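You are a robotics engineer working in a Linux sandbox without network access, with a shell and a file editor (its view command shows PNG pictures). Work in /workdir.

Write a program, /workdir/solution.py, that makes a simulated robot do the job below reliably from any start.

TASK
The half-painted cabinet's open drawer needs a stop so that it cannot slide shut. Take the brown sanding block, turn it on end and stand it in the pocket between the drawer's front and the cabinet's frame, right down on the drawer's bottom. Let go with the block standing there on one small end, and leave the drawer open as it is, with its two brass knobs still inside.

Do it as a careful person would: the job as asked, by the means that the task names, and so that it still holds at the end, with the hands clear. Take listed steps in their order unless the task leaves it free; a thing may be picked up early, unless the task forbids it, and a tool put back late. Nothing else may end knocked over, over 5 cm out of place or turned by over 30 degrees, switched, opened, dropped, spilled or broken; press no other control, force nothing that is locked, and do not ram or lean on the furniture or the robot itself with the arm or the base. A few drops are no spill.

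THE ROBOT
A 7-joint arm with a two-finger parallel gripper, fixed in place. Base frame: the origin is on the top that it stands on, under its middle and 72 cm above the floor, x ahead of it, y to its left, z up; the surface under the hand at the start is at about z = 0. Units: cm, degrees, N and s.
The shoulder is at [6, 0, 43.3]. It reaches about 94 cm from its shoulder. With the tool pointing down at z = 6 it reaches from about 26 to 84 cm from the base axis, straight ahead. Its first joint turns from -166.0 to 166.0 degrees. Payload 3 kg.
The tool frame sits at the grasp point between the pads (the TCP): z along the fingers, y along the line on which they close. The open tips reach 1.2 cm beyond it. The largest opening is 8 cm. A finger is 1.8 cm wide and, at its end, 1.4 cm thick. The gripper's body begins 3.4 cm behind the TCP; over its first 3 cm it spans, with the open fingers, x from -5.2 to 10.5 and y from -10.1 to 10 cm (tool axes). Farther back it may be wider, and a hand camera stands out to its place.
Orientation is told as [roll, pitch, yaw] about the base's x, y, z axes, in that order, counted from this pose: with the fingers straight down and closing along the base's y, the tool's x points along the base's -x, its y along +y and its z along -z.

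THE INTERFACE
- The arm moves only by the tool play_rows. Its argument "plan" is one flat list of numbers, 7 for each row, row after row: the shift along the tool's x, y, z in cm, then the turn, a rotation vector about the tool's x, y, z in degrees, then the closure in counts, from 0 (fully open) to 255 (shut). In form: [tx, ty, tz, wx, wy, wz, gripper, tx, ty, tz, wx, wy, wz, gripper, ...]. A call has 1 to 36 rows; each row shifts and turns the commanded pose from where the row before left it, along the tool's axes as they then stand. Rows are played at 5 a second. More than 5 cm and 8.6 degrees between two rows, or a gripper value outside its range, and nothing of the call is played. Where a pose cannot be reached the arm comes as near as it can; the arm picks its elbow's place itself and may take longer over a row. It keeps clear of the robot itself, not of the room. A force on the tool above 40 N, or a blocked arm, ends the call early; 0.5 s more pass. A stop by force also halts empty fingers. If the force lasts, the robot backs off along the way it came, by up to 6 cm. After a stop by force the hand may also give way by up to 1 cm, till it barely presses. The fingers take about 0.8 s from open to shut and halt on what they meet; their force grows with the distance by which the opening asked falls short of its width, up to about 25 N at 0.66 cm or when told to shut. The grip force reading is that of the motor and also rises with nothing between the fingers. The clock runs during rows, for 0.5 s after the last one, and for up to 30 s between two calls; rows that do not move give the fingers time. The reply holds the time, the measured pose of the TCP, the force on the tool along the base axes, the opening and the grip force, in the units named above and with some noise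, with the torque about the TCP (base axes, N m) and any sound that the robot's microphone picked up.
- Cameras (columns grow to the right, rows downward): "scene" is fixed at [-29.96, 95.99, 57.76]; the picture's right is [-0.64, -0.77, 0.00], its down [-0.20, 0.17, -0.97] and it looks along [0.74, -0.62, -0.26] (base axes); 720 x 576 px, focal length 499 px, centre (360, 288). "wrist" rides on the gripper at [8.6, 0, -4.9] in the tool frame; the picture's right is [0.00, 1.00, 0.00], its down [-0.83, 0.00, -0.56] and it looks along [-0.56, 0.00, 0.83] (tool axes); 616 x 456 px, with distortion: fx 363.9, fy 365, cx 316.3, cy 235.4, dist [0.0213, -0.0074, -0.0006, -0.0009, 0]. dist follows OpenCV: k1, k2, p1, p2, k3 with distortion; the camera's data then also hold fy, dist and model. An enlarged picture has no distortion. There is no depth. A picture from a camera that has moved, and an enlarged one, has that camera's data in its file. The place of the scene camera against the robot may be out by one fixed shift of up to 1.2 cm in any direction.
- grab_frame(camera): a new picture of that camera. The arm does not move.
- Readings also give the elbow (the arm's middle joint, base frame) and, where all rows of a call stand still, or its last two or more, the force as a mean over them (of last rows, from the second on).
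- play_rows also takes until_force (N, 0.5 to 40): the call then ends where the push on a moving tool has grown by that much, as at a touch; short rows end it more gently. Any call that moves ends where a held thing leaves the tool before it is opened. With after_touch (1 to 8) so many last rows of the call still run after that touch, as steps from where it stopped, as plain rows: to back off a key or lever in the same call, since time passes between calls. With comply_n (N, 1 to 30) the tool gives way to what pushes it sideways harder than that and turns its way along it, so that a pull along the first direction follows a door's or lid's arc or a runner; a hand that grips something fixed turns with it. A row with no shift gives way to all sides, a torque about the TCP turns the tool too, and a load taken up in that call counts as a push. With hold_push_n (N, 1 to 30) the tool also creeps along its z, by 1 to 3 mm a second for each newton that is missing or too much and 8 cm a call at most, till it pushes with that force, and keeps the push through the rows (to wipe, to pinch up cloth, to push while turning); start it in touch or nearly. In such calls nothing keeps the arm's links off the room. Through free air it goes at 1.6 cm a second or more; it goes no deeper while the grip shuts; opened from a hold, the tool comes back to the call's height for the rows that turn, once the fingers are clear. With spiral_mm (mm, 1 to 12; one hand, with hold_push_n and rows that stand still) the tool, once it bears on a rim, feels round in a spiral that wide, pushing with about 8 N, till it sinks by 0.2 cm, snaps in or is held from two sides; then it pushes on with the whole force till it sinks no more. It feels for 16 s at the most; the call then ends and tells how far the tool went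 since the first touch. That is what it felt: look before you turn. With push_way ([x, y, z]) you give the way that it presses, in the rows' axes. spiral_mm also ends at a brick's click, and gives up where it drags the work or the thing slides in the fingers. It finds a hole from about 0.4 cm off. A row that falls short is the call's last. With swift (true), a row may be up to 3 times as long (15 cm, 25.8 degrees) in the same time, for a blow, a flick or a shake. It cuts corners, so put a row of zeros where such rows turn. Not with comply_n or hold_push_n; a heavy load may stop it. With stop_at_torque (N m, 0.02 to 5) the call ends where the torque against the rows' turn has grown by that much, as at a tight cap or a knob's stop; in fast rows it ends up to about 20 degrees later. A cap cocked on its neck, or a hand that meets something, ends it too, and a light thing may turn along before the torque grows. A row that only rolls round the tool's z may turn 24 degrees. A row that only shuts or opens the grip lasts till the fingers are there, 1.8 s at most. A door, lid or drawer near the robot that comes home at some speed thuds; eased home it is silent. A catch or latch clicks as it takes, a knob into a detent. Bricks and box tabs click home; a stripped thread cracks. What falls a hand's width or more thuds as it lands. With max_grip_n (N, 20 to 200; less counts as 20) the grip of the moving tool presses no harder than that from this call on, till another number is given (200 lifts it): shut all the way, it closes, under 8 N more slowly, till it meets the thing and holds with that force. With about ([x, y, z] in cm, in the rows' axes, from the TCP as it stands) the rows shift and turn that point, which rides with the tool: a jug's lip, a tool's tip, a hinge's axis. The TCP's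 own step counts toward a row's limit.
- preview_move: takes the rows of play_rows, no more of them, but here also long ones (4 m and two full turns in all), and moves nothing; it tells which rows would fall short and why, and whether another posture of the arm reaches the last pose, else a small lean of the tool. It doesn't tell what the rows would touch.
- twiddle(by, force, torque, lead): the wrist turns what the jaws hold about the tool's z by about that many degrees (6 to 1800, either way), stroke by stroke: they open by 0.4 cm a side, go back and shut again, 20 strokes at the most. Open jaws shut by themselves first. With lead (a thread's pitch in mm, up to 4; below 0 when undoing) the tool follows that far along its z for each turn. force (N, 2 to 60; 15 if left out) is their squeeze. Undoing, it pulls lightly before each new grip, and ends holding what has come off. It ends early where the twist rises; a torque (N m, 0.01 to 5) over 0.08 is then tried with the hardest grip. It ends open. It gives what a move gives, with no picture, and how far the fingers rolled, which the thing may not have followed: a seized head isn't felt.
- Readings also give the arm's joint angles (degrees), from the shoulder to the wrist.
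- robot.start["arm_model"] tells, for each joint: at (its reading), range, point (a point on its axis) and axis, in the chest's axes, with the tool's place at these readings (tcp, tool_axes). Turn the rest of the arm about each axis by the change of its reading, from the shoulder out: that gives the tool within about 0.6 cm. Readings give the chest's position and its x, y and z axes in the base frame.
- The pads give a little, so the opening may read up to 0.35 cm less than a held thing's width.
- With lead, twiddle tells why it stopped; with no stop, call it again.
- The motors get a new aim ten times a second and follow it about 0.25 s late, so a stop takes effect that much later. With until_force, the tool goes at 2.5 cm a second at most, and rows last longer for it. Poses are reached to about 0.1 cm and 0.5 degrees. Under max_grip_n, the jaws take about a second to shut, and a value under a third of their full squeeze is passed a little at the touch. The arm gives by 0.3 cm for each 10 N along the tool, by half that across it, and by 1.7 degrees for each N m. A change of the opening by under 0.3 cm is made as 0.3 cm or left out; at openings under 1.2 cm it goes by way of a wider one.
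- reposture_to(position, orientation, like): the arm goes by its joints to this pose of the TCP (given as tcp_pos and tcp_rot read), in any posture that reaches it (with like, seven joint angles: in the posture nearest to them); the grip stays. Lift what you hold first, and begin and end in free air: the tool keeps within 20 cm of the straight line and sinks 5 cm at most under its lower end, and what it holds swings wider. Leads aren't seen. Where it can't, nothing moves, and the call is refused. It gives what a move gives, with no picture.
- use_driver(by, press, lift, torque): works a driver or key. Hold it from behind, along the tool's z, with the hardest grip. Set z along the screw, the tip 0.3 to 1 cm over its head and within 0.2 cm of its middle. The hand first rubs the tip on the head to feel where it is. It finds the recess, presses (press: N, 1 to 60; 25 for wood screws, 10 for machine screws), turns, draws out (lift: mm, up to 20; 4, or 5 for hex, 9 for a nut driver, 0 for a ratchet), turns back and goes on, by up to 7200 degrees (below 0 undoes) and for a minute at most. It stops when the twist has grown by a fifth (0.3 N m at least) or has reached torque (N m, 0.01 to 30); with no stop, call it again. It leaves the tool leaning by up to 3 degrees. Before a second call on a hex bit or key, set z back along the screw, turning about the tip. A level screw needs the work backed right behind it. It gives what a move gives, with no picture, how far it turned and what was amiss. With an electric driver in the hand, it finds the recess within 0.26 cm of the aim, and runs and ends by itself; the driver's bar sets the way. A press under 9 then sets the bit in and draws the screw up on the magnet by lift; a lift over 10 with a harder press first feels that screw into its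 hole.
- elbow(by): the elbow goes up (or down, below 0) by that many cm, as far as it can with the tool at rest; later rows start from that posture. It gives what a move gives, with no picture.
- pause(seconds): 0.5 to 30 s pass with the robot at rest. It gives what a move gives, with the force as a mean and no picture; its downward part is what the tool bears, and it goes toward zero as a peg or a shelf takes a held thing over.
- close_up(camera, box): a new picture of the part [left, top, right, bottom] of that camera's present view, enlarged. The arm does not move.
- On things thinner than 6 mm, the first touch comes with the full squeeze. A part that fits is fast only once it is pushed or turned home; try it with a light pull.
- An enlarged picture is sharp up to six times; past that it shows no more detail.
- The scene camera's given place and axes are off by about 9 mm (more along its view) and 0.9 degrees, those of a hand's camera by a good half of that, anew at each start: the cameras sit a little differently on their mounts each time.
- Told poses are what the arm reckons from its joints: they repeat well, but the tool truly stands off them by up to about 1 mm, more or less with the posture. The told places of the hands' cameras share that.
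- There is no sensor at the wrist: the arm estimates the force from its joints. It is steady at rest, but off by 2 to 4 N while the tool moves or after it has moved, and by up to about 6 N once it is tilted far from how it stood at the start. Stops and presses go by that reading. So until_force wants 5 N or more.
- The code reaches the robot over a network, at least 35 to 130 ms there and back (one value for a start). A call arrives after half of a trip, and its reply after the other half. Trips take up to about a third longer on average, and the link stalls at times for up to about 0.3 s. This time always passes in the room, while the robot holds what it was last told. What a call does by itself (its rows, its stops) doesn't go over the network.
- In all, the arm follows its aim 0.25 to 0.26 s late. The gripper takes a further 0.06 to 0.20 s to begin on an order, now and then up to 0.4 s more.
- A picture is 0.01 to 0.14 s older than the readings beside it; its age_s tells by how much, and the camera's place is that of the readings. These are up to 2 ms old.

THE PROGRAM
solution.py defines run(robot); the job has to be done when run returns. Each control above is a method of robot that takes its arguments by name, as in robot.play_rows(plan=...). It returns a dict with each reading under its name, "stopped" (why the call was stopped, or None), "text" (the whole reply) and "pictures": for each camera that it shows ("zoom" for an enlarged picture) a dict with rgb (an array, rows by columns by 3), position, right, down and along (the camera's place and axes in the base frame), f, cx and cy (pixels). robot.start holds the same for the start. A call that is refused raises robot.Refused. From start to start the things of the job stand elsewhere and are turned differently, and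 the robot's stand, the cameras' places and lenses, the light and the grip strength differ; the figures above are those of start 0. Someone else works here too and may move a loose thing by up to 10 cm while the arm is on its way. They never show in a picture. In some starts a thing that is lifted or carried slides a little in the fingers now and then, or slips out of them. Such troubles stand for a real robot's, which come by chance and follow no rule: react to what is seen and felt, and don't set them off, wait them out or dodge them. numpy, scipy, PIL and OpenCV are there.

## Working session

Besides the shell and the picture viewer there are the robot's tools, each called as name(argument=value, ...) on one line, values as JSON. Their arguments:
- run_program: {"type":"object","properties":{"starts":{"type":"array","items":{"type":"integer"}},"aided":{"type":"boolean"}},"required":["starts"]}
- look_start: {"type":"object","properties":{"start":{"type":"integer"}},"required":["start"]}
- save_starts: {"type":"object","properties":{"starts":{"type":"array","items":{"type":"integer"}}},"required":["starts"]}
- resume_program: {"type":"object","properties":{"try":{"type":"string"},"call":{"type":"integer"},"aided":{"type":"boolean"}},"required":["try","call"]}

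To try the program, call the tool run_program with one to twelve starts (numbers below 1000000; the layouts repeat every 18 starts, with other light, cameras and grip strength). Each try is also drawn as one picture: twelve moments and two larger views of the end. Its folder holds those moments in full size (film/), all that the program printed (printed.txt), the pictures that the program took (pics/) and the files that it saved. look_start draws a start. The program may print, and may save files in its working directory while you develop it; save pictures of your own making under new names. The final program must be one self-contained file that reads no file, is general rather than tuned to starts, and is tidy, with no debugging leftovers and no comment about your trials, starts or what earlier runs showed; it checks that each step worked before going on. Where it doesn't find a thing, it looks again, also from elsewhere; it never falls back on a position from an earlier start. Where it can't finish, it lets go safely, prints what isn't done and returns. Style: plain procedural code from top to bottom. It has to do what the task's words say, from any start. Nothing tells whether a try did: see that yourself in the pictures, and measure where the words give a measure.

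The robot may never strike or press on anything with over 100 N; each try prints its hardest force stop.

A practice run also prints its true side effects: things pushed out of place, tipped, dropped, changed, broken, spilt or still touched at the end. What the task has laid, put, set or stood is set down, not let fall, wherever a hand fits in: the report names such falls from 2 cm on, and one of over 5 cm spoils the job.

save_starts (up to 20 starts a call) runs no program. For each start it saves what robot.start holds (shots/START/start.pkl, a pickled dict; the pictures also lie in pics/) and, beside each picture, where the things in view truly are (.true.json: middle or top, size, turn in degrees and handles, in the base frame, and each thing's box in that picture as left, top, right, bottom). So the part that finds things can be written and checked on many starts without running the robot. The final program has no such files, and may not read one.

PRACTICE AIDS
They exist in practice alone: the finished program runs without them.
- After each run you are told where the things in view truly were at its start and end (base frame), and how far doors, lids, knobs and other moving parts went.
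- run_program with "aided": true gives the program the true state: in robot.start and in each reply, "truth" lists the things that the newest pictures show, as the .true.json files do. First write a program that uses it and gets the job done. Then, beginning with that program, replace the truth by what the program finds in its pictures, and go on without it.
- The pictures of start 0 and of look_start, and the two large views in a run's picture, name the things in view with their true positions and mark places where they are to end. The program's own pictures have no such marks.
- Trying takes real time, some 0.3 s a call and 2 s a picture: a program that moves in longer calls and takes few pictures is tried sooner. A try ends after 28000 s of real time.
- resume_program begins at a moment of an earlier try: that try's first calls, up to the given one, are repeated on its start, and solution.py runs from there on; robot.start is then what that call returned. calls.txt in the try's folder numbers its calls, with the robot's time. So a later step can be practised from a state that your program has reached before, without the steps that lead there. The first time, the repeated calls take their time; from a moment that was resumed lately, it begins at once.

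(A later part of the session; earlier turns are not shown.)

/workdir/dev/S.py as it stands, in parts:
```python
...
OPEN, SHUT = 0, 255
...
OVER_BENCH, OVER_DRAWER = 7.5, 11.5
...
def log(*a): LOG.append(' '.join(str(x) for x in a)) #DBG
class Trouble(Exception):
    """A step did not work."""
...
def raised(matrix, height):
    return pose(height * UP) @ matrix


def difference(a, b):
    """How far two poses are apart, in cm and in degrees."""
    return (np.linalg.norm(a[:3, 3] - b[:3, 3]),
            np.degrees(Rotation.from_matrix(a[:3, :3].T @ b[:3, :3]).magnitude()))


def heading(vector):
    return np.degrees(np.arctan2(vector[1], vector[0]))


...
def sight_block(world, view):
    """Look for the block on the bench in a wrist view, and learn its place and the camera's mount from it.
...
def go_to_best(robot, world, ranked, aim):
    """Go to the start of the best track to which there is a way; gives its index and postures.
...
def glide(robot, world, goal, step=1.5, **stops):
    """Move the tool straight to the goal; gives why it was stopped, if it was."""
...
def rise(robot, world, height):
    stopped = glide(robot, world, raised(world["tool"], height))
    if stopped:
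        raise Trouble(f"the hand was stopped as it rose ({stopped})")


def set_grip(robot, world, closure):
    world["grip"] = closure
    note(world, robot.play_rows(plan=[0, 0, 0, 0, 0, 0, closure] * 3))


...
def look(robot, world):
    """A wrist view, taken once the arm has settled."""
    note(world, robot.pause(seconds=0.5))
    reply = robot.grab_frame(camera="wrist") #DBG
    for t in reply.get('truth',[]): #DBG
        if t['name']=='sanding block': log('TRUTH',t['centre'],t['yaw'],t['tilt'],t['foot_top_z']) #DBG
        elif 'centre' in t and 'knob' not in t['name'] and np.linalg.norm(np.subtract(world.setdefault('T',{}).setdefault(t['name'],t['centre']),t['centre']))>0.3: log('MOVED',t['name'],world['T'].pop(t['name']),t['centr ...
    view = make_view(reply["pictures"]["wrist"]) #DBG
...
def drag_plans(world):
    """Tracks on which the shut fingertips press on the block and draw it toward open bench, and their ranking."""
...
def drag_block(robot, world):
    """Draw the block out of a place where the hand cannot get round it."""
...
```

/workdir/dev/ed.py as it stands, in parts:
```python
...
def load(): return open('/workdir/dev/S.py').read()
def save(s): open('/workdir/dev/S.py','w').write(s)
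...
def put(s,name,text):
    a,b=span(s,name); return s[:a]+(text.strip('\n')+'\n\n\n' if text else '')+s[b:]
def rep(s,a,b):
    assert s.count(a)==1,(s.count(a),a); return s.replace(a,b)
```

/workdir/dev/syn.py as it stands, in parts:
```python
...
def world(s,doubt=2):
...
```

```bash
cd /workdir/dev; sed -n 1150,1480p S.py; cat hook_sand.py
```

```text
            costs.append(np.linalg.norm(foot - home) / 8 + 10 * (1 - world["bare"][under].mean()))
    ranked = rank_tracks(world, tracks, costs, 0.8, 4, at_work=True)
    again = [(index, tool) for index in {entry[1] for entry in ranked} for _, _, tool, _ in grips(places[index], 1)]
    onward = np.full(len(places), 30.0)
    for cost, number, *_ in rank_tracks(world, [[tool] for _, tool in again], np.zeros(len(again)), 0.8, 4, at_work=True):
        onward[again[number][0]] = min(onward[again[number][0]], cost)
    return places, sorted(((cost + onward[index], index, *rest) for cost, index, *rest in ranked), key=lambda entry: entry[0])


def next_plan(world, held, home):
    """The best place for a block held like this, as (cost, whether it is the pocket, poses, ranked tracks)."""
    places, ranked = drawer_plans(world, held)
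    if ranked:
        return ranked[0][0], True, places, ranked
    best = np.inf, False, [], []
    flatness = np.degrees(np.arccos(np.clip(held[2, 0], -1, 1)))
    for on_end, detour in ((True, 20 + max(flatness - 55, 0) / 4), (False, 30)):
        if best[0] > detour + 3:
            places, ranked = bench_plans(world, held, home, on_end)
            if ranked and ranked[0][0] + detour < best[0]:
                best = ranked[0][0] + detour, False, places, ranked
    return best


def rank_grips(world, ways, need):
    """The tracks down to the grips, ranked together with the best place to which each lets the block be taken."""
    tracks = [[raised(tool, height) for height in (OVER_BENCH, 3, 0)] for _, _, tool, _ in ways]
    onward, ranked = {}, []
    for cost, index, *rest in rank_tracks(world, tracks, [way[0] for way in ways], need, 2.5, at_work=True):
        _, kind, _, held = ways[index]
        if kind not in onward:
            onward[kind] = next_plan(world, held, world["block"][:3, 3] * (1, 1, 0))[0]
        if np.isfinite(onward[kind]):
            ranked.append((cost + onward[kind], index, *rest))
    log('onward',{k[1:]:round(float(v),1) for k,v in onward.items()}) #DBG
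    return sorted(ranked, key=lambda entry: entry[0])


def sight_again(world, view):
    """Look for the loose block where it was last known to be, on the bench or in the drawer; gives whether it shows."""
    if on_bench(world["block"]):
        return sight_block(world, view)
    world["block"] = follow_block(view, world["marks"], world["block"], world["block"][:3, 3] - UP * BLOCK[0] / 2)
    return world["block"] is not None


def drag_plans(world):
    """Tracks on which the shut fingertips press on the block and draw it toward open bench, and their ranking."""
    block = world["block"]
    face = place_of(block)[0]
    top = block[:3, 3] + block[:3, face] * np.sign(block[2, face]) * BLOCK[face] / 2
    sole = apply(block, BLOCK_GRID) * (1, 1, 0) + 3 * UP

    def room(shift):
        return min(clutter_distance(world, sole + shift).min(), cabinet_distance(world, sole + shift).min())

    length = 7 if tilt(block) < 2 else 3.5  # What lies under a tilted block may come along.
    shifts = [turn("z", way) @ (length, 0, 0) for way in range(0, 360, 20)]
    shifts = [shift for shift in shifts if min(room(shift / 2), room(shift)) > min(room(0) - 0.3, 1.5)]
    shifts.sort(key=lambda shift: np.linalg.norm(top + shift - 0.95 * world["first_seen"]))
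    tracks, costs = [], []
    for (rank, shift), along, way, slant, roll in itertools.product(
            enumerate(shifts[:2]), (0, -4, 4) if face else (0,), range(0, 360, 30), (10, 30, 48), (0, 35, -35, 180, 145, 215)):
        rotation = turn("z", way) @ turn("y", -slant) @ DOWN @ turn("z", roll)
        tool = pose(top + along * block[:3, 0] - 0.8 * rotation[:, 2] + 0.7 * UP, rotation)
        tracks.append([raised(tool, OVER_BENCH), tool, pose(shift) @ tool, raised(pose(shift) @ tool, OVER_BENCH)])
        costs.append(2 * rank + slant / 10 + abs(along) / 2 - along * block[:3, 0] @ shift / 20)
    return tracks, rank_tracks(world, tracks, costs, 0, 2.5, at_work=True)


def drag_block(robot, world):
    """Draw the block out of a place where the hand cannot get round it."""
    planned = world["block"]
    tracks, ranked = drag_plans(world)
    index, _ = go_to_best(robot, world, ranked, "the block")
    _, press, end, _ = tracks[index]
    log('grip drag,',(end-press)[:3,3].round(1)) #DBG
    if not sight_block(world, look(robot, world)) or np.greater(difference(planned, world["block"]), (1, 12)).any():
        raise Trouble("the block is not where it was")
    set_grip(robot, world, SHUT)
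    if not glide(robot, world, raised(press, -1.5), 0.25, until_force=6) or world["tool"][2, 3] > press[2, 3] + 1.5:
        raise Trouble("the fingertips did not come to rest on the block")
    world["spots"] = []
    world["mount_fixed"] = True
    stopped = glide(robot, world, end @ np.linalg.inv(press) @ world["tool"], 0.4,
                    hold_push_n=5, push_way=(-world["tool"][2, :3]).tolist())
    rise(robot, world, OVER_BENCH)
    set_grip(robot, world, OPEN)
    world["block"] = end @ np.linalg.inv(press) @ planned
    if stopped or not sight_block(world, look(robot, world)) or difference(planned, world["block"])[0] < 1.5:
        raise Trouble("the block did not follow the fingertips")


def take_block(robot, world, ways, ranked):
    """Come down over the block, shut the fingers on it and lift it."""
    planned = world["block"]
    if not on_bench(planned):  # There the block is known only from the side that the camera has seen.
        ranked = [entry for entry in ranked if ways[entry[1]][2][:3, 0] @ world["tool"][:3, 0] > 0.5]
    index, _ = go_to_best(robot, world, ranked, "the block")
    log('grip',ways[index][1]) #DBG
    for height in (OVER_BENCH - 3, 0):
        view = look(robot, world)
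        if not sight_again(world, view) or np.greater(difference(planned, world["block"]), (0.8, 5)).any():
            raise Trouble("the block is not where it was")
        _, _, tool, held = grips(world["block"])[index]
        if glide(robot, world, raised(tool, height), 0.5, until_force=9):
            raise Trouble("the fingers met something on the way down to the block")
    world.update(spots=[], mount_fixed=True)
    set_grip(robot, world, SHUT)
    if abs(world["opening"] + 0.15 - BLOCK @ np.abs(held[1, :3])) > 0.5:
        raise Trouble("the fingers did not close on the block's sides")
    marks = face_marks(corrected(world, view), tool @ held, -0.3)
    view = look(robot, world)
    block = follow_block(view, marks, tool @ held, tool[:3, 3])
    if block is None or np.greater(difference(block, tool @ held), (1.2, 10)).any():
        raise Trouble("the block does not sit in the fingers as it should")
    held = np.linalg.inv(world["tool"]) @ tool @ held
    held[1, 3] = 0
    world.update(held=held, marks=face_marks(view, world["tool"] @ held, -0.3), block=None, width=world["opening"])
    if on_bench(planned):
        world["home"] = planned[:3, 3] * (1, 1, 0)
    log('marks',{k:len(v[0]) for k,v in world['marks'].items()}) #DBG
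    world["below"] = world["tool"] @ held
    rise(robot, world, OVER_BENCH if on_bench(planned) else OVER_DRAWER)


def slipped(world):
    return world["held"] is not None and world["opening"] < world["width"] - 0.8


def check_hold(robot, world):
    """See how the block now sits in the fingers; gives the view."""
    view = look(robot, world)
    if slipped(world):
        raise Trouble("the block has slipped out of the fingers")
    block = follow_block(view, world["marks"], world["tool"] @ world["held"], world["tool"][:3, 3])
    if block is None:
        raise Trouble("the block does not show clearly in the fingers")
    world["held"] = np.linalg.inv(world["tool"]) @ block
    log('hold',world['held'][:3,3].round(2),'block',block[:3,3].round(2),'tilt',tilt(block).round(1)) #DBG
    return view


def lower_onto(robot, world, stand):
    """Lower the held block to the pose `stand`, watching it in the fingers, till its foot is felt and seen to be down."""
    for _ in range(10):
        block = world["tool"] @ world["held"]
        height = block[2, 3] - stand[2, 3]
        tool = stand @ np.linalg.inv(world["held"])
        if room_along(world, [raised(tool, height), raised(tool, height / 2), tool]) < 0.3:
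            raise Trouble("the block has shifted in the fingers, which leaves the hand no room")
        touched = False
        if np.greater(difference(block, raised(stand, height)), (0.6, 2)).any():
            stopped = glide(robot, world, raised(tool, max(height, 1.5)), 0.5)
        elif height > 2:
            stopped = glide(robot, world, raised(tool, max(height - 6, 1.2)), 0.5, until_force=9)
        else:
            stopped, touched = None, bool(glide(robot, world, raised(tool, -1.2), 0.1, until_force=5))
        if stopped:
            raise Trouble(f"the block was stopped on its way down ({stopped})")
        check_hold(robot, world)
        block = world["tool"] @ world["held"]
        if touched and abs(block[2, 3] - stand[2, 3]) < 0.8 and tilt(block) < 3:
            return
    raise Trouble("the block does not come to stand")


def let_go(robot, world):
    """Open the fingers and lift the hand off the block."""
    world.update(block=world["tool"] @ world["held"], held=None)
    set_grip(robot, world, OPEN)
    rise(robot, world, OVER_BENCH)


def set_on_bench(robot, world):
    """Set the held block down on the bench below it, where it can be taken in a better grip."""
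    lower_onto(robot, world, world["below"])
    let_go(robot, world)
    view, block = look(robot, world), world["block"]
    seen = match_block(view, world["marks"], block)
    world.update(block=resting(*place_of(block)[:4]), surveyed=block[:2, 3])
    if (seen is None or np.greater(difference(seen, block), (1, 5)).any()) and not sight_block(world, view):
        raise Trouble("the block does not show where it was set down")


def stand_in_drawer(robot, world, view):
    """From over the pocket, stand the block on the drawer's bottom and see that it stays so."""
    stand, knobs = world["below"], find_knobs(world, view)
    log('knobs',np.round(knobs,1).tolist()) #DBG
    world["knobs"] = knobs if len(knobs) > 1 else knobs + world["knobs"]
    if knob_gap(world, stand) < 0.8:
        raise Trouble("a knob lies where the block was to stand")
    if TEST: TEST(robot,world) #DBG
    lower_onto(robot, world, stand)
    let_go(robot, world)
    if not sight_again(world, look(robot, world)) or np.greater(difference(world["block"], stand), (1.5, 6)).any():
        raise Trouble("the block did not stay standing in the pocket")
    log('final',within(world['cabinet'],world['block'][:3,3]).round(2),tilt(world['block']).round(1)) #DBG


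def next_step(robot, world):
    """Find and take the block unless it is held, and set it down at its next place; gives whether that is the pocket."""
    if world["drawer_view"] is None:
        find_cabinet(robot, world)
    fresh = world["held"] is None
    if fresh:
        if world["block"] is None:
            find_block(robot, world)
        if on_bench(world["block"]) and np.linalg.norm(world["block"][:2, 3] - world["surveyed"]) > 3:
            survey(robot, world)
            import pickle; pickle.dump({k:v for k,v in world.items() if k not in('clutter','spots','drawer_view')},open('world.pkl','wb')) #DBG
        ways = grips(world["block"])
        ranked = rank_grips(world, ways, 0.3) or rank_grips(world, ways, -0.7)
        if not ranked and on_bench(world["block"]):
            drag_block(robot, world)
            return False
        take_block(robot, world, ways, ranked)
    check_hold(robot, world)
    if fresh and on_bench(world["below"]) and tilt(world["below"]) < 2 and block_distance(world["held"], (0, 0, 0)) > -0.5:
        print("The block has slid toward the fingertips: it is set down and taken again.")
        log('TROUBLE slid') #DBG
        set_on_bench(robot, world)
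        return False
    _, to_pocket, places, ranked = next_plan(world, world["held"], world["home"])
    index, _ = go_to_best(robot, world, ranked, "the pocket" if to_pocket else "a free spot of the bench")
    world["below"] = places[index]
    view = check_hold(robot, world)
    if to_pocket:
        stand_in_drawer(robot, world, view)
    else:
        set_on_bench(robot, world)
    return to_pocket


def put_back(robot, world):
    """Set the held block down by touch alone: on free bench if there is a way to it, else on what is under it."""
    plans = (bench_plans(world, world["held"], world["home"], on_end)[1] for on_end in (False, True))
    try:
        go_to_best(robot, world, [entry for ranked in plans for entry in ranked], "a free spot of the bench")
    except (NoWay, robot.Refused):
        pass
    for _ in range(12):
        drop = min(world["tool"][2, 3] - 1.5, 8)
        if drop < 0.3 or glide(robot, world, raised(world["tool"], -drop), 0.25, until_force=6):
            break
    world["below"] = world["tool"] @ world["held"]
    let_go(robot, world)


def recover(robot, world, keep_hold):
    """After a trouble: free the hand, bring it up into open air and look where the block now is."""
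    note(world, robot.pause(seconds=1))
    if slipped(world):
        world.update(held=None, block=world["below"])
    if world["held"] is not None and not keep_hold:
        put_back(robot, world)
    if world["held"] is None and world["grip"] != OPEN:
        set_grip(robot, world, OPEN)
    for _ in range(5):
        room = clearance(world, world["posture"][None], world["held"])[0]
        if room > 2.5 or room_along(world, [raised(world["tool"], 3)]) < min(room, 0.3):
            break
        glide(robot, world, raised(world["tool"], 3), 0.5, until_force=12)
    if world["block"] is not None:
        sight_again(world, look(robot, world))


def last_look(robot, world):
    """Draw the hand back to where it sees the whole drawer, and tell how things stand."""
    opened = world["drawer_out"]
    try:
        rise(robot, world, 4)
        view_drawer(robot, world)
    except (Trouble, robot.Refused) as trouble:
        print(f"The block stands in the pocket, but the drawer and its knobs are not checked: {trouble}.")
        return
    if world["drawer_out"] < opened - 1.5 or len(world["knobs"]) < 2:
        print(f"The block stands in the pocket, but the drawer is out by {world['drawer_out']:.1f} cm "
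              f"({opened:.1f} cm before) and shows {len(world['knobs'])} of its two knobs.")
    else:
        print("Done: the block stands in the pocket, and the drawer is open with both knobs in it.")


def run(robot):
    start = robot.start
    arm = {name: np.array(values, float) for name, values in start["arm_model"].items()}
    world = {"arm": {**arm, "chest": np.array(start["chest position"], float)}, "grip": OPEN, "mount": np.zeros(6), "mount_fixed": False,
             "cabinet": None, "drawer_view": None, "drawer_out": DRAWER_TRAVEL,
             "block": None, "held": None, "spots": [], "surveyed": np.inf, "vessels": [],
             "bare": np.zeros(cell_places().shape[:2], bool), "shunned": [], "chance": np.random.default_rng(0)}
    note(world, start)
    if MOUNT: world.update(mount=np.array(MOUNT),mount_fixed=True) #DBG
    world["aim"] = world["posture"]
    world["camera"] = np.linalg.inv(world["tool"]) @ make_view(start["pictures"]["wrist"])["pose"]
    set_heights(world, np.full(world["bare"].shape, UNSEEN_HEIGHT))
    setbacks, reason = 0, "no grip has led to the pocket"
    for _ in range(MOST_STEPS):
        try:
            if setbacks:
                recover(robot, world, keep_hold=setbacks % 3 > 0)
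            if next_step(robot, world):
                last_look(robot, world)
                return
            setbacks = 0
        except (Trouble, robot.Refused) as trouble:
            if slipped(world):
                setbacks, reason = 1, "the block has slipped out of the fingers"
            else:
                setbacks, reason = setbacks + 1, str(trouble)
                world["shunned"].append(world["aim"])
            print(f"Setback: {reason}.")
            log('TROUBLE',reason) #DBG
            if isinstance(trouble, NoWay):
                world["surveyed"] = np.inf
            if setbacks == MOST_SETBACKS:
                break
    for _ in range(3):
        try:
            recover(robot, world, keep_hold=False)
            break
        except (Trouble, robot.Refused) as trouble:
            print(f"Setback in letting go: {trouble}.")
    print(f"Not done: the block has not been stood in the drawer's pocket; {reason}.")
_run=run #DBG
def run(robot): #DBG
    np.set_printoptions(suppress=True,linewidth=200); LOG.clear() #DBG
    try: _run(robot) #DBG
    finally: open('log.txt','w').write('\n'.join(LOG)) #DBG
MOST_SETBACKS=4
_rg=rank_grips
def rank_grips(world,ways,need):
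    if world.setdefault('n',0)<2:
        world['n']+=1; return []
    r=_rg(world,ways,need)
    if place_of(world['block'])[0]==0:
        d=world.setdefault('side',(world['tool']@world['camera'])[:3,3]-world['block'][:3,3])
        r=[e for e in r if ways[e[1]][2][:2,0]@d[:2]<0 and ways[e[1]][1][2]==0] or r
    return r
```

```bash
cd /workdir/runs; for k in 8 17 4; do echo == $k; grep -n -A14 "grip drag" 020_start$k/log.txt | cut -c1-230; done
```

```text
== 8
60:grip drag, [-5.4 -4.5  0. ]
61-   @ 44.8 [69.03, 7.54, 12.0] [-5.7, 8.4, -35.7] [-0.6, 1.6, 0.2] 8.0 0.1 None []
62-TRUTH [68.8, 7.6, 1.5] 10.0 0 [0.0, 3.0]
63-refine 2 [68.85  7.6   9.6 ] 71 71 71 0.04
64-refine 2 [68.85  7.62  9.26  0.07  0.04  1.41] 71 71 71 0.04
65-refine 2 [68.85  7.6   9.62] 71 71 71 0.04
66-refine 2 [68.85  7.62  9.26  0.08  0.08  1.4 ] 71 71 71 0.04
67-adjust 1 [ 2.   68.89  7.51  9.62] [ 0.11  0.45  1.28 -0.12  0.14 -0.09] 0.02
68-   @ 47.2 [69.02, 7.5, 12.0] [-5.6, 8.4, -35.3] [0.0, 2.1, -0.6] 0.0 22.9 None []
69-glide [69.02  7.5   2.99] [ -5.8   8.2 -35.4] {'until_force': 6}
70-   @ 55.0 [69.08, 7.28, 2.89] [-5.5, 8.0, -35.3] [-0.2, 1.1, 0.3] 0.0 22.9 None []
71-TROUBLE the fingertips did not come to rest on the block
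72-   @ 56.6 [69.08, 7.29, 2.9] [-5.5, 8.0, -35.3] [-0.2, 1.0, 0.3] 0.0 23.3 None []
73-   @ 58.4 [69.08, 7.27, 2.84] [-5.9, 7.8, -35.3] [0.3, 1.1, -0.2] 8.0 0.2 None []
74-glide [69.08  7.27  5.84] [ -5.9   7.8 -35.3] {'until_force': 12}
== 17
56:grip drag, [-1.2 -6.9  0. ]
57-   @ 38.8 [37.32, 57.11, 12.03] [-5.7, 8.0, -65.4] [-0.7, -1.2, 0.5] 8.0 0.0 None []
58-TRUTH [37.0, 57.1, 1.5] -152.0 0 [0.0, 3.0]
59-refine 2 [37.1  57.22 28.08] 72 72 72 0.056
60-refine 2 [37.08 57.23 28.23  0.02 -0.38 -0.62] 72 72 72 0.056
61-refine 2 [37.1  57.22 28.09] 72 72 72 0.056
62-refine 2 [37.09 57.23 28.21  0.02 -0.35 -0.58] 72 72 72 0.056
63-adjust 1 [ 2.   37.18 57.14 28.28] [-0.36  0.3   0.56  0.07 -0.2  -0.06] 0.03
64-   @ 41.1 [37.32, 57.11, 12.02] [-5.7, 8.0, -65.4] [-0.7, -1.2, 0.6] 0.0 28.0 None []
65-glide [37.32 57.07  2.99] [ -5.8   8.2 -65.4] {'until_force': 6}
66-   @ 48.9 [37.24, 56.9, 2.79] [-5.7, 8.0, -65.4] [-0.1, -1.5, 0.8] 0.0 28.4 None []
67-TROUBLE the fingertips did not come to rest on the block
68-   @ 50.5 [37.24, 56.91, 2.81] [-5.7, 8.0, -65.4] [0.0, -1.4, 1.1] 0.0 28.1 None []
69-   @ 52.5 [37.24, 56.92, 2.81] [-5.7, 8.0, -65.4] [0.0, -1.3, 1.1] 7.96 0.0 None []
70-glide [37.24 56.92  5.81] [ -5.7   8.  -65.4] {'until_force': 12}
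== 4
54:grip drag, [7. 0. 0.]
55-   @ 35.9 [39.68, 50.86, 12.0] [0.0, -9.9, -59.9] [0.2, 1.6, 0.6] 7.99 0.0 None []
56-TRUTH [36.0, 49.1, 1.5] -156.0 0 [0.0, 3.0]
57-refine 2 [36.04 49.32 24.3 ] 76 76 76 0.048
58-refine 2 [36.02 49.37 24.83  0.05 -1.86 -1.82] 75 75 75 0.048
59-refine 2 [36.04 49.33 24.31] 76 76 76 0.048
60-refine 2 [36.01 49.38 24.98  0.06 -1.83 -2.04] 75 75 75 0.048
61-adjust 1 [ 2.   36.11 49.11 24.11] [-0.23 -0.26 -0.26  0.28 -0.04 -0.47] 0.04
62-   @ 38.2 [39.67, 50.86, 11.99] [0.0, -9.9, -59.9] [0.2, 1.5, 0.8] 0.0 30.3 None []
63-glide [39.68 50.87  2.99] [  0. -10. -60.] {'until_force': 6}
64-   @ 45.5 [39.75, 50.79, 4.14] [-0.1, -9.9, -59.9] [1.0, 0.1, 0.5] 0.0 29.6 stopped in row 34: the force on the tool changed by as much  []
65-glide [46.75 50.79  4.14] [ -0.1  -9.9 -59.9] {'hold_push_n': 5, 'push_way': [0.17192910027940955, 0.0017193392504488841, 0.9851078257478492]}
66-   @ 49.6 [46.77, 50.86, 4.14] [-0.1, -9.9, -59.9] [-0.8, -0.1, 4.1] 0.0 29.5 None []
67-glide [46.77 50.86 11.64] [ -0.1  -9.9 -59.9] {}
68-   @ 51.4 [46.73, 50.87, 11.34] [0.0, -9.9, -59.9] [1.8, 0.0, -1.4] 0.0 29.6 None []
--
123:grip drag, [-7.  0.  0.]
124-   @ 89.4 [52.58, 49.82, 11.85] [-18.3, -24.3, -51.2] [-0.4, 2.3, -0.3] 7.96 0.1 None []
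125-TRUTH [52.5, 49.5, 1.5] -154.0 0 [0.0, 3.0]
126-refine 2 [52.57 49.47 25.2 ] 67 67 76 0.043
127-refine 2 [52.58 49.45 25.3  -0.03 -3.42 -1.61] 67 67 76 0.043
128-refine 2 [52.57 49.47 25.14] 67 67 76 0.043
129-refine 2 [52.58 49.45 25.28 -0.02 -3.52 -1.67] 67 67 76 0.043
130-adjust 1 [ 2.   52.57 49.44 25.29] [-0.23 -0.26 -0.26  0.28 -0.05 -0.47] 0.06
131-   @ 91.9 [52.58, 49.82, 11.83] [-18.3, -24.3, -51.1] [-0.6, 2.2, -0.3] 0.0 34.0 None []
132-glide [52.57 49.84  2.89] [-18.3 -24.2 -51. ] {'until_force': 6}
133-   @ 98.7 [52.54, 49.88, 4.79] [-18.3, -24.3, -51.2] [-0.4, 1.7, 0.5] 0.0 34.0 stopped in row 31: the force on the tool changed by as much  []
134-glide [45.54 49.88  4.79] [-18.3 -24.3 -51.2] {'hold_push_n': 5, 'push_way': [0.4115143586051089, 0.2861737532075036, 0.865309491244004]}
135-   @ 102.9 [45.7, 49.9, 4.8] [-18.0, -24.3, -51.3] [3.2, 0.3, 5.2] 0.0 34.1 None []
136-glide [45.7 49.9 12.3] [-18.  -24.3 -51.3] {}
137-   @ 104.6 [45.66, 49.84, 12.08] [-18.3, -24.3, -51.1] [0.3, 1.3, -1.8] 0.0 33.8 None []
```

```bash
cd /workdir/runs; for k in 8 17; do echo == $k; grep -n -E "TRUTH|TROUBLE|grip|MOVED|outline|final" 020_start$k/log.txt | cut -c1-200; done
```

```text
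== 8
10:TRUTH [68.8, 7.6, 1.5] 10.0 0 [0.0, 3.0]
21:TRUTH [68.8, 7.6, 1.5] 10.0 0 [0.0, 3.0]
31:TRUTH [68.8, 7.6, 1.5] 10.0 0 [0.0, 3.0]
35:TRUTH [68.8, 7.6, 1.5] 10.0 0 [0.0, 3.0]
39:TRUTH [68.8, 7.6, 1.5] 10.0 0 [0.0, 3.0]
60:grip drag, [-5.4 -4.5  0. ]
62:TRUTH [68.8, 7.6, 1.5] 10.0 0 [0.0, 3.0]
71:TROUBLE the fingertips did not come to rest on the block
79:TRUTH [67.2, 14.7, 1.5] 14.0 0 [0.0, 3.0]
89:TRUTH [67.2, 14.7, 1.5] 14.0 0 [0.0, 3.0]
99:TRUTH [67.2, 14.7, 1.5] 14.0 0 [0.0, 3.0]
103:TRUTH [67.2, 14.7, 1.5] 14.0 0 [0.0, 3.0]
107:TRUTH [67.2, 14.7, 1.5] 14.0 0 [0.0, 3.0]
133:grip (2, 18, 0, 2.4)
135:TRUTH [67.2, 14.7, 1.5] 14.0 0 [0.0, 3.0]
144:TRUTH [67.2, 14.7, 1.5] 14.0 0 [0.0, 3.0]
154:TRUTH [67.3, 14.7, 1.5] 14.0 0 [0.0, 3.0]
159:TROUBLE the block has slipped out of the fingers
163:TRUTH [67.0, 14.6, 1.5] 15.0 0 [0.0, 3.0]
173:grip (2, 18, 0, 2.4)
175:TRUTH [67.0, 14.6, 1.5] 15.0 0 [0.0, 3.0]
184:TRUTH [67.0, 14.6, 1.5] 15.0 0 [0.0, 3.0]
194:TRUTH [67.0, 14.5, 1.5] 15.0 0 [0.0, 3.0]
200:TRUTH [66.9, 14.5, 9.0] 15.0 0 [7.5, 10.5]
211:TRUTH [70.1, 2.5, 13.0] -115.0 90 [7.5, 18.6]
217:TRUTH [70.1, 2.6, 7.0] -50.0 91 [1.5, 12.6]
223:TRUTH [70.1, 2.6, 5.5] -109.0 90 [0.0, 11.0]
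230:TRUTH [70.0, 2.6, 5.5] -5.0 90 [0.0, 11.0]
242:grip (1, 0, 0, 2.8)
244:TRUTH [70.0, 2.6, 5.5] -5.0 90 [0.0, 11.0]
253:TRUTH [70.0, 2.6, 5.5] -5.0 90 [0.0, 11.0]
267:TRUTH [70.2, 2.6, 5.5] 38.0 90 [0.0, 11.0]
268:outline 0.68 [ 0.21 -0.64  1.31] [0.09 0.15 0.29 0.33 0.54 0.55 0.56 0.62 0.62 0.64 0.66 0.68] 0.016126331
269:TROUBLE the block does not sit in the fingers as it should
279:TRUTH [70.2, 2.6, 5.5] -153.0 90 [0.0, 11.0]
291:grip (0, 12, 0, 2.7)
293:TRUTH [70.2, 2.6, 5.5] -153.0 90 [0.0, 11.0]
304:TRUTH [70.2, 2.6, 5.5] -153.0 90 [0.0, 11.0]
316:TRUTH [70.2, 2.7, 5.5] -61.0 90 [0.0, 11.0]
317:outline 1.0 [ 0.12 -0.14 -0.05] [0.52 0.58 0.6  0.71 0.72 0.73 0.75 0.96 0.98 0.99 0.99 1.  ] 0.017745724
321:TROUBLE the block has slipped out of the fingers
325:TRUTH [73.0, -4.3, 1.5] 116.0 0 [0.0, 3.0]
334:TRUTH [73.0, -4.3, 1.5] 116.0 0 [0.0, 3.0]
345:TRUTH [73.0, -4.3, 1.5] 116.0 0 [0.0, 3.0]
349:TRUTH [73.0, -4.3, 1.5] 116.0 0 [0.0, 3.0]
353:TRUTH [73.0, -4.3, 1.5] 116.0 0 [0.0, 3.0]
391:grip (0.5, 45, 180, 2.7)
393:TRUTH [73.0, -4.3, 1.5] 116.0 0 [0.0, 3.0]
402:TRUTH [73.0, -4.3, 1.5] 116.0 0 [0.0, 3.0]
412:TRUTH [73.0, -4.3, 1.5] 116.0 0 [0.0, 3.0]
417:TROUBLE the block has slipped out of the fingers
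427:TRUTH [72.9, -4.1, 1.5] 117.0 0 [0.0, 3.0]
439:grip (1, 20, 180, 2.0)
441:TRUTH [72.9, -4.1, 1.5] 117.0 0 [0.0, 3.0]
450:TRUTH [72.9, -4.1, 1.5] 117.0 0 [0.0, 3.0]
460:TRUTH [73.0, -4.1, 1.5] 117.0 0 [0.0, 3.0]
466:TRUTH [73.0, -4.1, 9.0] 116.0 0 [7.5, 10.5]
473:TRUTH [82.0, -1.2, 9.0] 120.0 0 [7.4, 10.5]
479:TRUTH [82.0, -1.2, 3.0] 120.0 0 [1.4, 4.5]
485:TRUTH [82.1, -1.2, 1.5] 120.0 0 [0.0, 3.1]
492:TRUTH [82.0, -1.2, 1.5] 120.0 0 [0.0, 3.0]
500:grip (0, 40, 180, 2.7)
502:TRUTH [82.0, -1.2, 1.5] 120.0 0 [0.0, 3.0]
511:TRUTH [82.0, -1.2, 1.5] 120.0 0 [0.0, 3.0]
521:TRUTH [82.1, -1.2, 1.5] 120.0 0 [0.0, 3.0]
527:TRUTH [82.0, -1.2, 8.9] 120.0 0 [7.4, 10.4]
536:TRUTH [79.0, 4.8, 13.0] 42.0 90 [7.5, 18.5]
542:TRUTH [79.0, 4.9, 7.0] -157.0 90 [1.4, 12.5]
548:TRUTH [79.0, 4.9, 5.5] -98.0 90 [0.0, 11.0]
555:TRUTH [79.0, 5.0, 5.5] 85.0 90 [0.0, 11.0]
565:grip (1, 0, 0, 2.8)
567:TRUTH [79.0, 5.0, 5.5] 85.0 90 [0.0, 11.0]
578:TRUTH [79.0, 5.0, 5.5] 85.0 90 [0.0, 11.0]
590:TRUTH [79.1, 5.0, 5.5] 33.0 90 [0.0, 11.0]
591:outline 1.0 [ 0.27  0.11 -1.05] [0.17 0.57 0.58 0.69 0.88 0.94 0.95 0.95 0.96 0.97 0.97 1.  ] 0.016412025
596:TRUTH [79.1, 5.0, 13.0] 34.0 90 [7.5, 18.5]
597:outline 1.0 [ 0.17 -0.33 -0.19] [-0.02 -0.01  0.    0.18  0.42  0.95  0.96  0.96  0.96  0.97  1.    1.  ] 0.014590271
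609:TRUTH [50.9, -15.2, 59.4] 151.0 90 [53.9, 64.9]
610:outline 0.81 [ 0.24 -0.27 -0.95] [0.47 0.59 0.6  0.77 0.77 0.78 0.78 0.79 0.79 0.81 0.81 0.81] 0.00985649
616:TRUTH [50.9, -15.2, 53.4] -68.0 90 [47.9, 58.9]
617:outline 0.9 [ 0.16 -0.38 -0.17] [0.26 0.44 0.45 0.58 0.64 0.64 0.82 0.85 0.85 0.86 0.89 0.9 ] 0.010130001
622:TRUTH [50.9, -15.2, 49.2] -66.0 90 [43.7, 54.7]
623:outline 1.0 [ 0.08 -1.75  0.51] [0.12 0.36 0.51 0.58 0.76 0.79 0.88 0.91 0.91 0.92 0.93 1.  ] 0.0104305465
625:TROUBLE the block has shifted in the fingers, which leaves the hand no room
632:TRUTH [51.0, -15.2, 55.2] -65.0 90 [49.6, 60.7]
633:outline 0.93 [-0.01  1.19  1.32] [0.21 0.47 0.56 0.6  0.86 0.87 0.88 0.89 0.91 0.91 0.92 0.93] 0.010776849
641:TRUTH [51.0, -15.3, 58.9] 137.0 88 [53.3, 64.4]
642:outline 0.8 [ 0.1   0.26 -2.02] [0.64 0.69 0.7  0.71 0.72 0.74 0.77 0.77 0.78 0.79 0.79 0.8 ] 0.010045234
648:TRUTH [51.0, -15.4, 52.9] 137.0 88 [47.3, 58.4]
649:outline 0.97 [ 0.1   0.24 -2.17] [0.2  0.29 0.48 0.49 0.52 0.56 0.66 0.67 0.69 0.94 0.95 0.97] 0.010693056
654:TRUTH [51.0, -15.3, 48.6] 137.0 88 [43.0, 54.1]
655:outline 1.0 [ 0.09  0.91 -1.7 ] [0.27 0.45 0.5  0.54 0.74 0.77 0.89 0.93 0.95 0.96 0.96 1.  ] 0.011388266
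660:TRUTH [51.0, -15.3, 47.9] 135.0 88 [42.4, 53.5]
661:outline 0.95 [ 0.13  0.26 -2.2 ] [0.11 0.59 0.59 0.67 0.67 0.7  0.89 0.89 0.91 0.93 0.94 0.95] 0.012163604
667:TRUTH [51.1, -15.4, 47.9] 135.0 90 [42.4, 53.4]
668:outline 0.88 [-0.16  0.35 -0.13] [0.33 0.45 0.45 0.45 0.46 0.47 0.48 0.57 0.57 0.67 0.69 0.88] 0.016069015
669:final [-5.56 -0.01 48.47] 0.0
676:TRUTH [51.1, -15.4, 47.9] 135.0 90 [42.4, 53.4]
== 17
8:TRUTH [37.0, 57.1, 1.5] -152.0 0 [0.0, 3.0]
19:TRUTH [37.0, 57.1, 1.5] -152.0 0 [0.0, 3.0]
29:TRUTH [37.0, 57.1, 1.5] -152.0 0 [0.0, 3.0]
33:TRUTH [37.0, 57.1, 1.5] -152.0 0 [0.0, 3.0]
37:TRUTH [37.0, 57.1, 1.5] -152.0 0 [0.0, 3.0]
56:grip drag, [-1.2 -6.9  0. ]
58:TRUTH [37.0, 57.1, 1.5] -152.0 0 [0.0, 3.0]
67:TROUBLE the fingertips did not come to rest on the block
75:TRUTH [47.5, 61.5, 1.5] -150.0 0 [0.0, 3.0]
84:TRUTH [47.5, 61.5, 1.5] -150.0 0 [0.0, 3.0]
94:TRUTH [47.5, 61.5, 1.5] -150.0 0 [0.0, 3.0]
98:TRUTH [47.5, 61.5, 1.5] -150.0 0 [0.0, 3.0]
102:TRUTH [47.5, 61.5, 1.5] -150.0 0 [0.0, 3.0]
130:grip (1.5, 35, 180, 2.7)
132:TRUTH [47.5, 61.5, 1.5] -150.0 0 [0.0, 3.0]
141:TRUTH [47.5, 61.5, 1.5] -150.0 0 [0.0, 3.0]
151:TRUTH [47.5, 61.6, 1.5] -150.0 0 [0.0, 3.0]
157:TRUTH [47.4, 61.6, 9.0] -150.0 0 [7.5, 10.5]
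168:TRUTH [47.5, 61.6, 13.0] 15.0 90 [7.5, 18.5]
174:TRUTH [47.4, 61.6, 7.0] -83.0 90 [1.4, 12.5]
180:TRUTH [47.5, 61.7, 5.5] -83.0 90 [0.0, 11.0]
187:TRUTH [47.5, 61.6, 5.5] -172.0 90 [0.0, 11.0]
197:grip (1, 0, 0, 2.8)
199:TRUTH [47.5, 61.6, 5.5] -172.0 90 [0.0, 11.0]
208:TRUTH [47.5, 61.6, 5.5] -172.0 90 [0.0, 11.0]
222:TRUTH [47.5, 61.5, 5.5] -4.0 90 [0.0, 11.0]
228:TRUTH [47.5, 61.5, 13.0] 82.0 90 [7.5, 18.5]
239:TRUTH [46.8, 27.3, 59.4] 27.0 90 [53.9, 64.9]
246:TRUTH [46.6, 27.3, 53.5] 24.0 90 [47.9, 59.0]
252:TRUTH [46.8, 27.2, 49.1] 83.0 90 [43.6, 54.6]
258:TRUTH [46.8, 27.2, 47.9] 83.0 90 [42.4, 53.4]
265:TRUTH [46.8, 27.2, 47.9] -180.0 90 [42.4, 53.4]
266:outline 0.88 [-0.13 -0.08  1.42] [0.39 0.43 0.48 0.5  0.51 0.52 0.53 0.57 0.57 0.66 0.8  0.88] 0.014472331
267:final [-5.37  1.93 47.82] 0.2
274:TRUTH [46.8, 27.2, 47.9] -180.0 90 [42.4, 53.4]
```

```bash
cd /workdir/dev; cp S.py S_bak1.py; cat ed.py; cat > e1.py <<'EOF'
from ed import *
s=load()
s=put(s,'drag_block','''def drag_block(robot, world):
    """Draw the block out of a place where the hand cannot get round it."""
    planned = world["block"]
    tracks, ranked = drag_plans(world)
    index, _ = go_to_best(robot, world, ranked, "the block")
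    _, press, end, _ = tracks[index]
    shift = end @ np.linalg.inv(press)
    log('grip drag,',(end-press)[:3,3].round(1)) #DBG
    if not sight_block(world, look(robot, world)) or differ(planned, world["block"], 1, 12):
        raise Trouble("the block is not where it was")
    world.update(spots=[], mount_fixed=True)
    set_grip(robot, world, SHUT)
    touched = glide(robot, world, raised(press, -1.5), 0.25, until_force=6)
    if touched and world["tool"][2, 3] < press[2, 3] + 1.5:
        glide(robot, world, shift @ world["tool"], 0.4, hold_push_n=5, push_way=(-world["tool"][2, :3]).tolist())
        world["block"] = shift @ planned
    rise(robot, world, OVER_BENCH)
    set_grip(robot, world, OPEN)
    if not sight_block(world, look(robot, world)) or difference(planned, world["block"])[0] < 1.5:
        raise Trouble("the block did not follow the fingertips")
''')
s=rep(s,'''def heading(vector):''','''def differ(a, b, distance, angle):
    """Whether two poses are more than this distance or this angle apart."""
    return np.greater(difference(a, b), (distance, angle)).any()


def heading(vector):''')
save(s)
EOF
python e1.py; grep -n "difference(" S.py; awk 'length>120 && !/#DBG/ {print FILENAME": "FNR": "length}' S.py
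```

```text
"""helper: replace whole top-level functions in S.py"""
import re
def load(): return open('/workdir/dev/S.py').read()
def save(s): open('/workdir/dev/S.py','w').write(s)
def span(s,name):
    m=re.search(r'^def '+name+r'\(',s,re.M); assert m,name
    n=re.search(r'^\S',s[m.end():][s[m.end():].index('\n'):],re.M)
    start=m.end()+s[m.end():].index('\n')
    return m.start(), (start+n.start() if n else len(s))
def put(s,name,text):
    a,b=span(s,name); return s[:a]+(text.strip('\n')+'\n\n\n' if text else '')+s[b:]
def rep(s,a,b):
    assert s.count(a)==1,(s.count(a),a); return s.replace(a,b)
85:def difference(a, b):
93:    return np.greater(difference(a, b), (distance, angle)).any()
432:    if ((expected and difference(block, resting(*place))[0] < 1.5) or (share > 0.72 and len(place) == 4)
454:    return world["mount_fixed"] or any(difference(spot["sights"][0][0]["told"], view["told"])[1] > 50
498:        apart = difference(resting(*place), resting(*last["place"]))
560:    near = np.less(difference(np.eye(4), nudge(fit.x)), (7, 45)).all()
583:    return guess if np.less(difference(guess, moved(values)), (1.1, 8)).all() else moved(values)
592:        if block is not None and np.greater(difference(block, swung), (1, 3)).any():
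1084:    if not mount_known(world) or difference(block, world["block"])[0] > 4:
1243:    if not sight_block(world, look(robot, world)) or difference(planned, world["block"])[0] < 1.5:
1256:        if not sight_again(world, view) or np.greater(difference(planned, world["block"]), (0.8, 5)).any():
1268:    if block is None or np.greater(difference(block, tool @ held), (1.2, 10)).any():
1306:        if np.greater(difference(block, raised(stand, height)), (0.6, 2)).any():
1335:    if (seen is None or np.greater(difference(seen, block), (1, 5)).any()) and not sight_block(world, view):
1349:    if not sight_again(world, look(robot, world)) or np.greater(difference(world["block"], stand), (1.5, 6)).any():
S.py: 37: 122
S.py: 291: 121
S.py: 557: 127
S.py: 774: 132
S.py: 794: 129
S.py: 878: 123
S.py: 899: 121
S.py: 1159: 122
S.py: 1161: 126
S.py: 1217: 127
S.py: 1298: 122
S.py: 1355: 121
S.py: 1372: 123
S.py: 1440: 137
```

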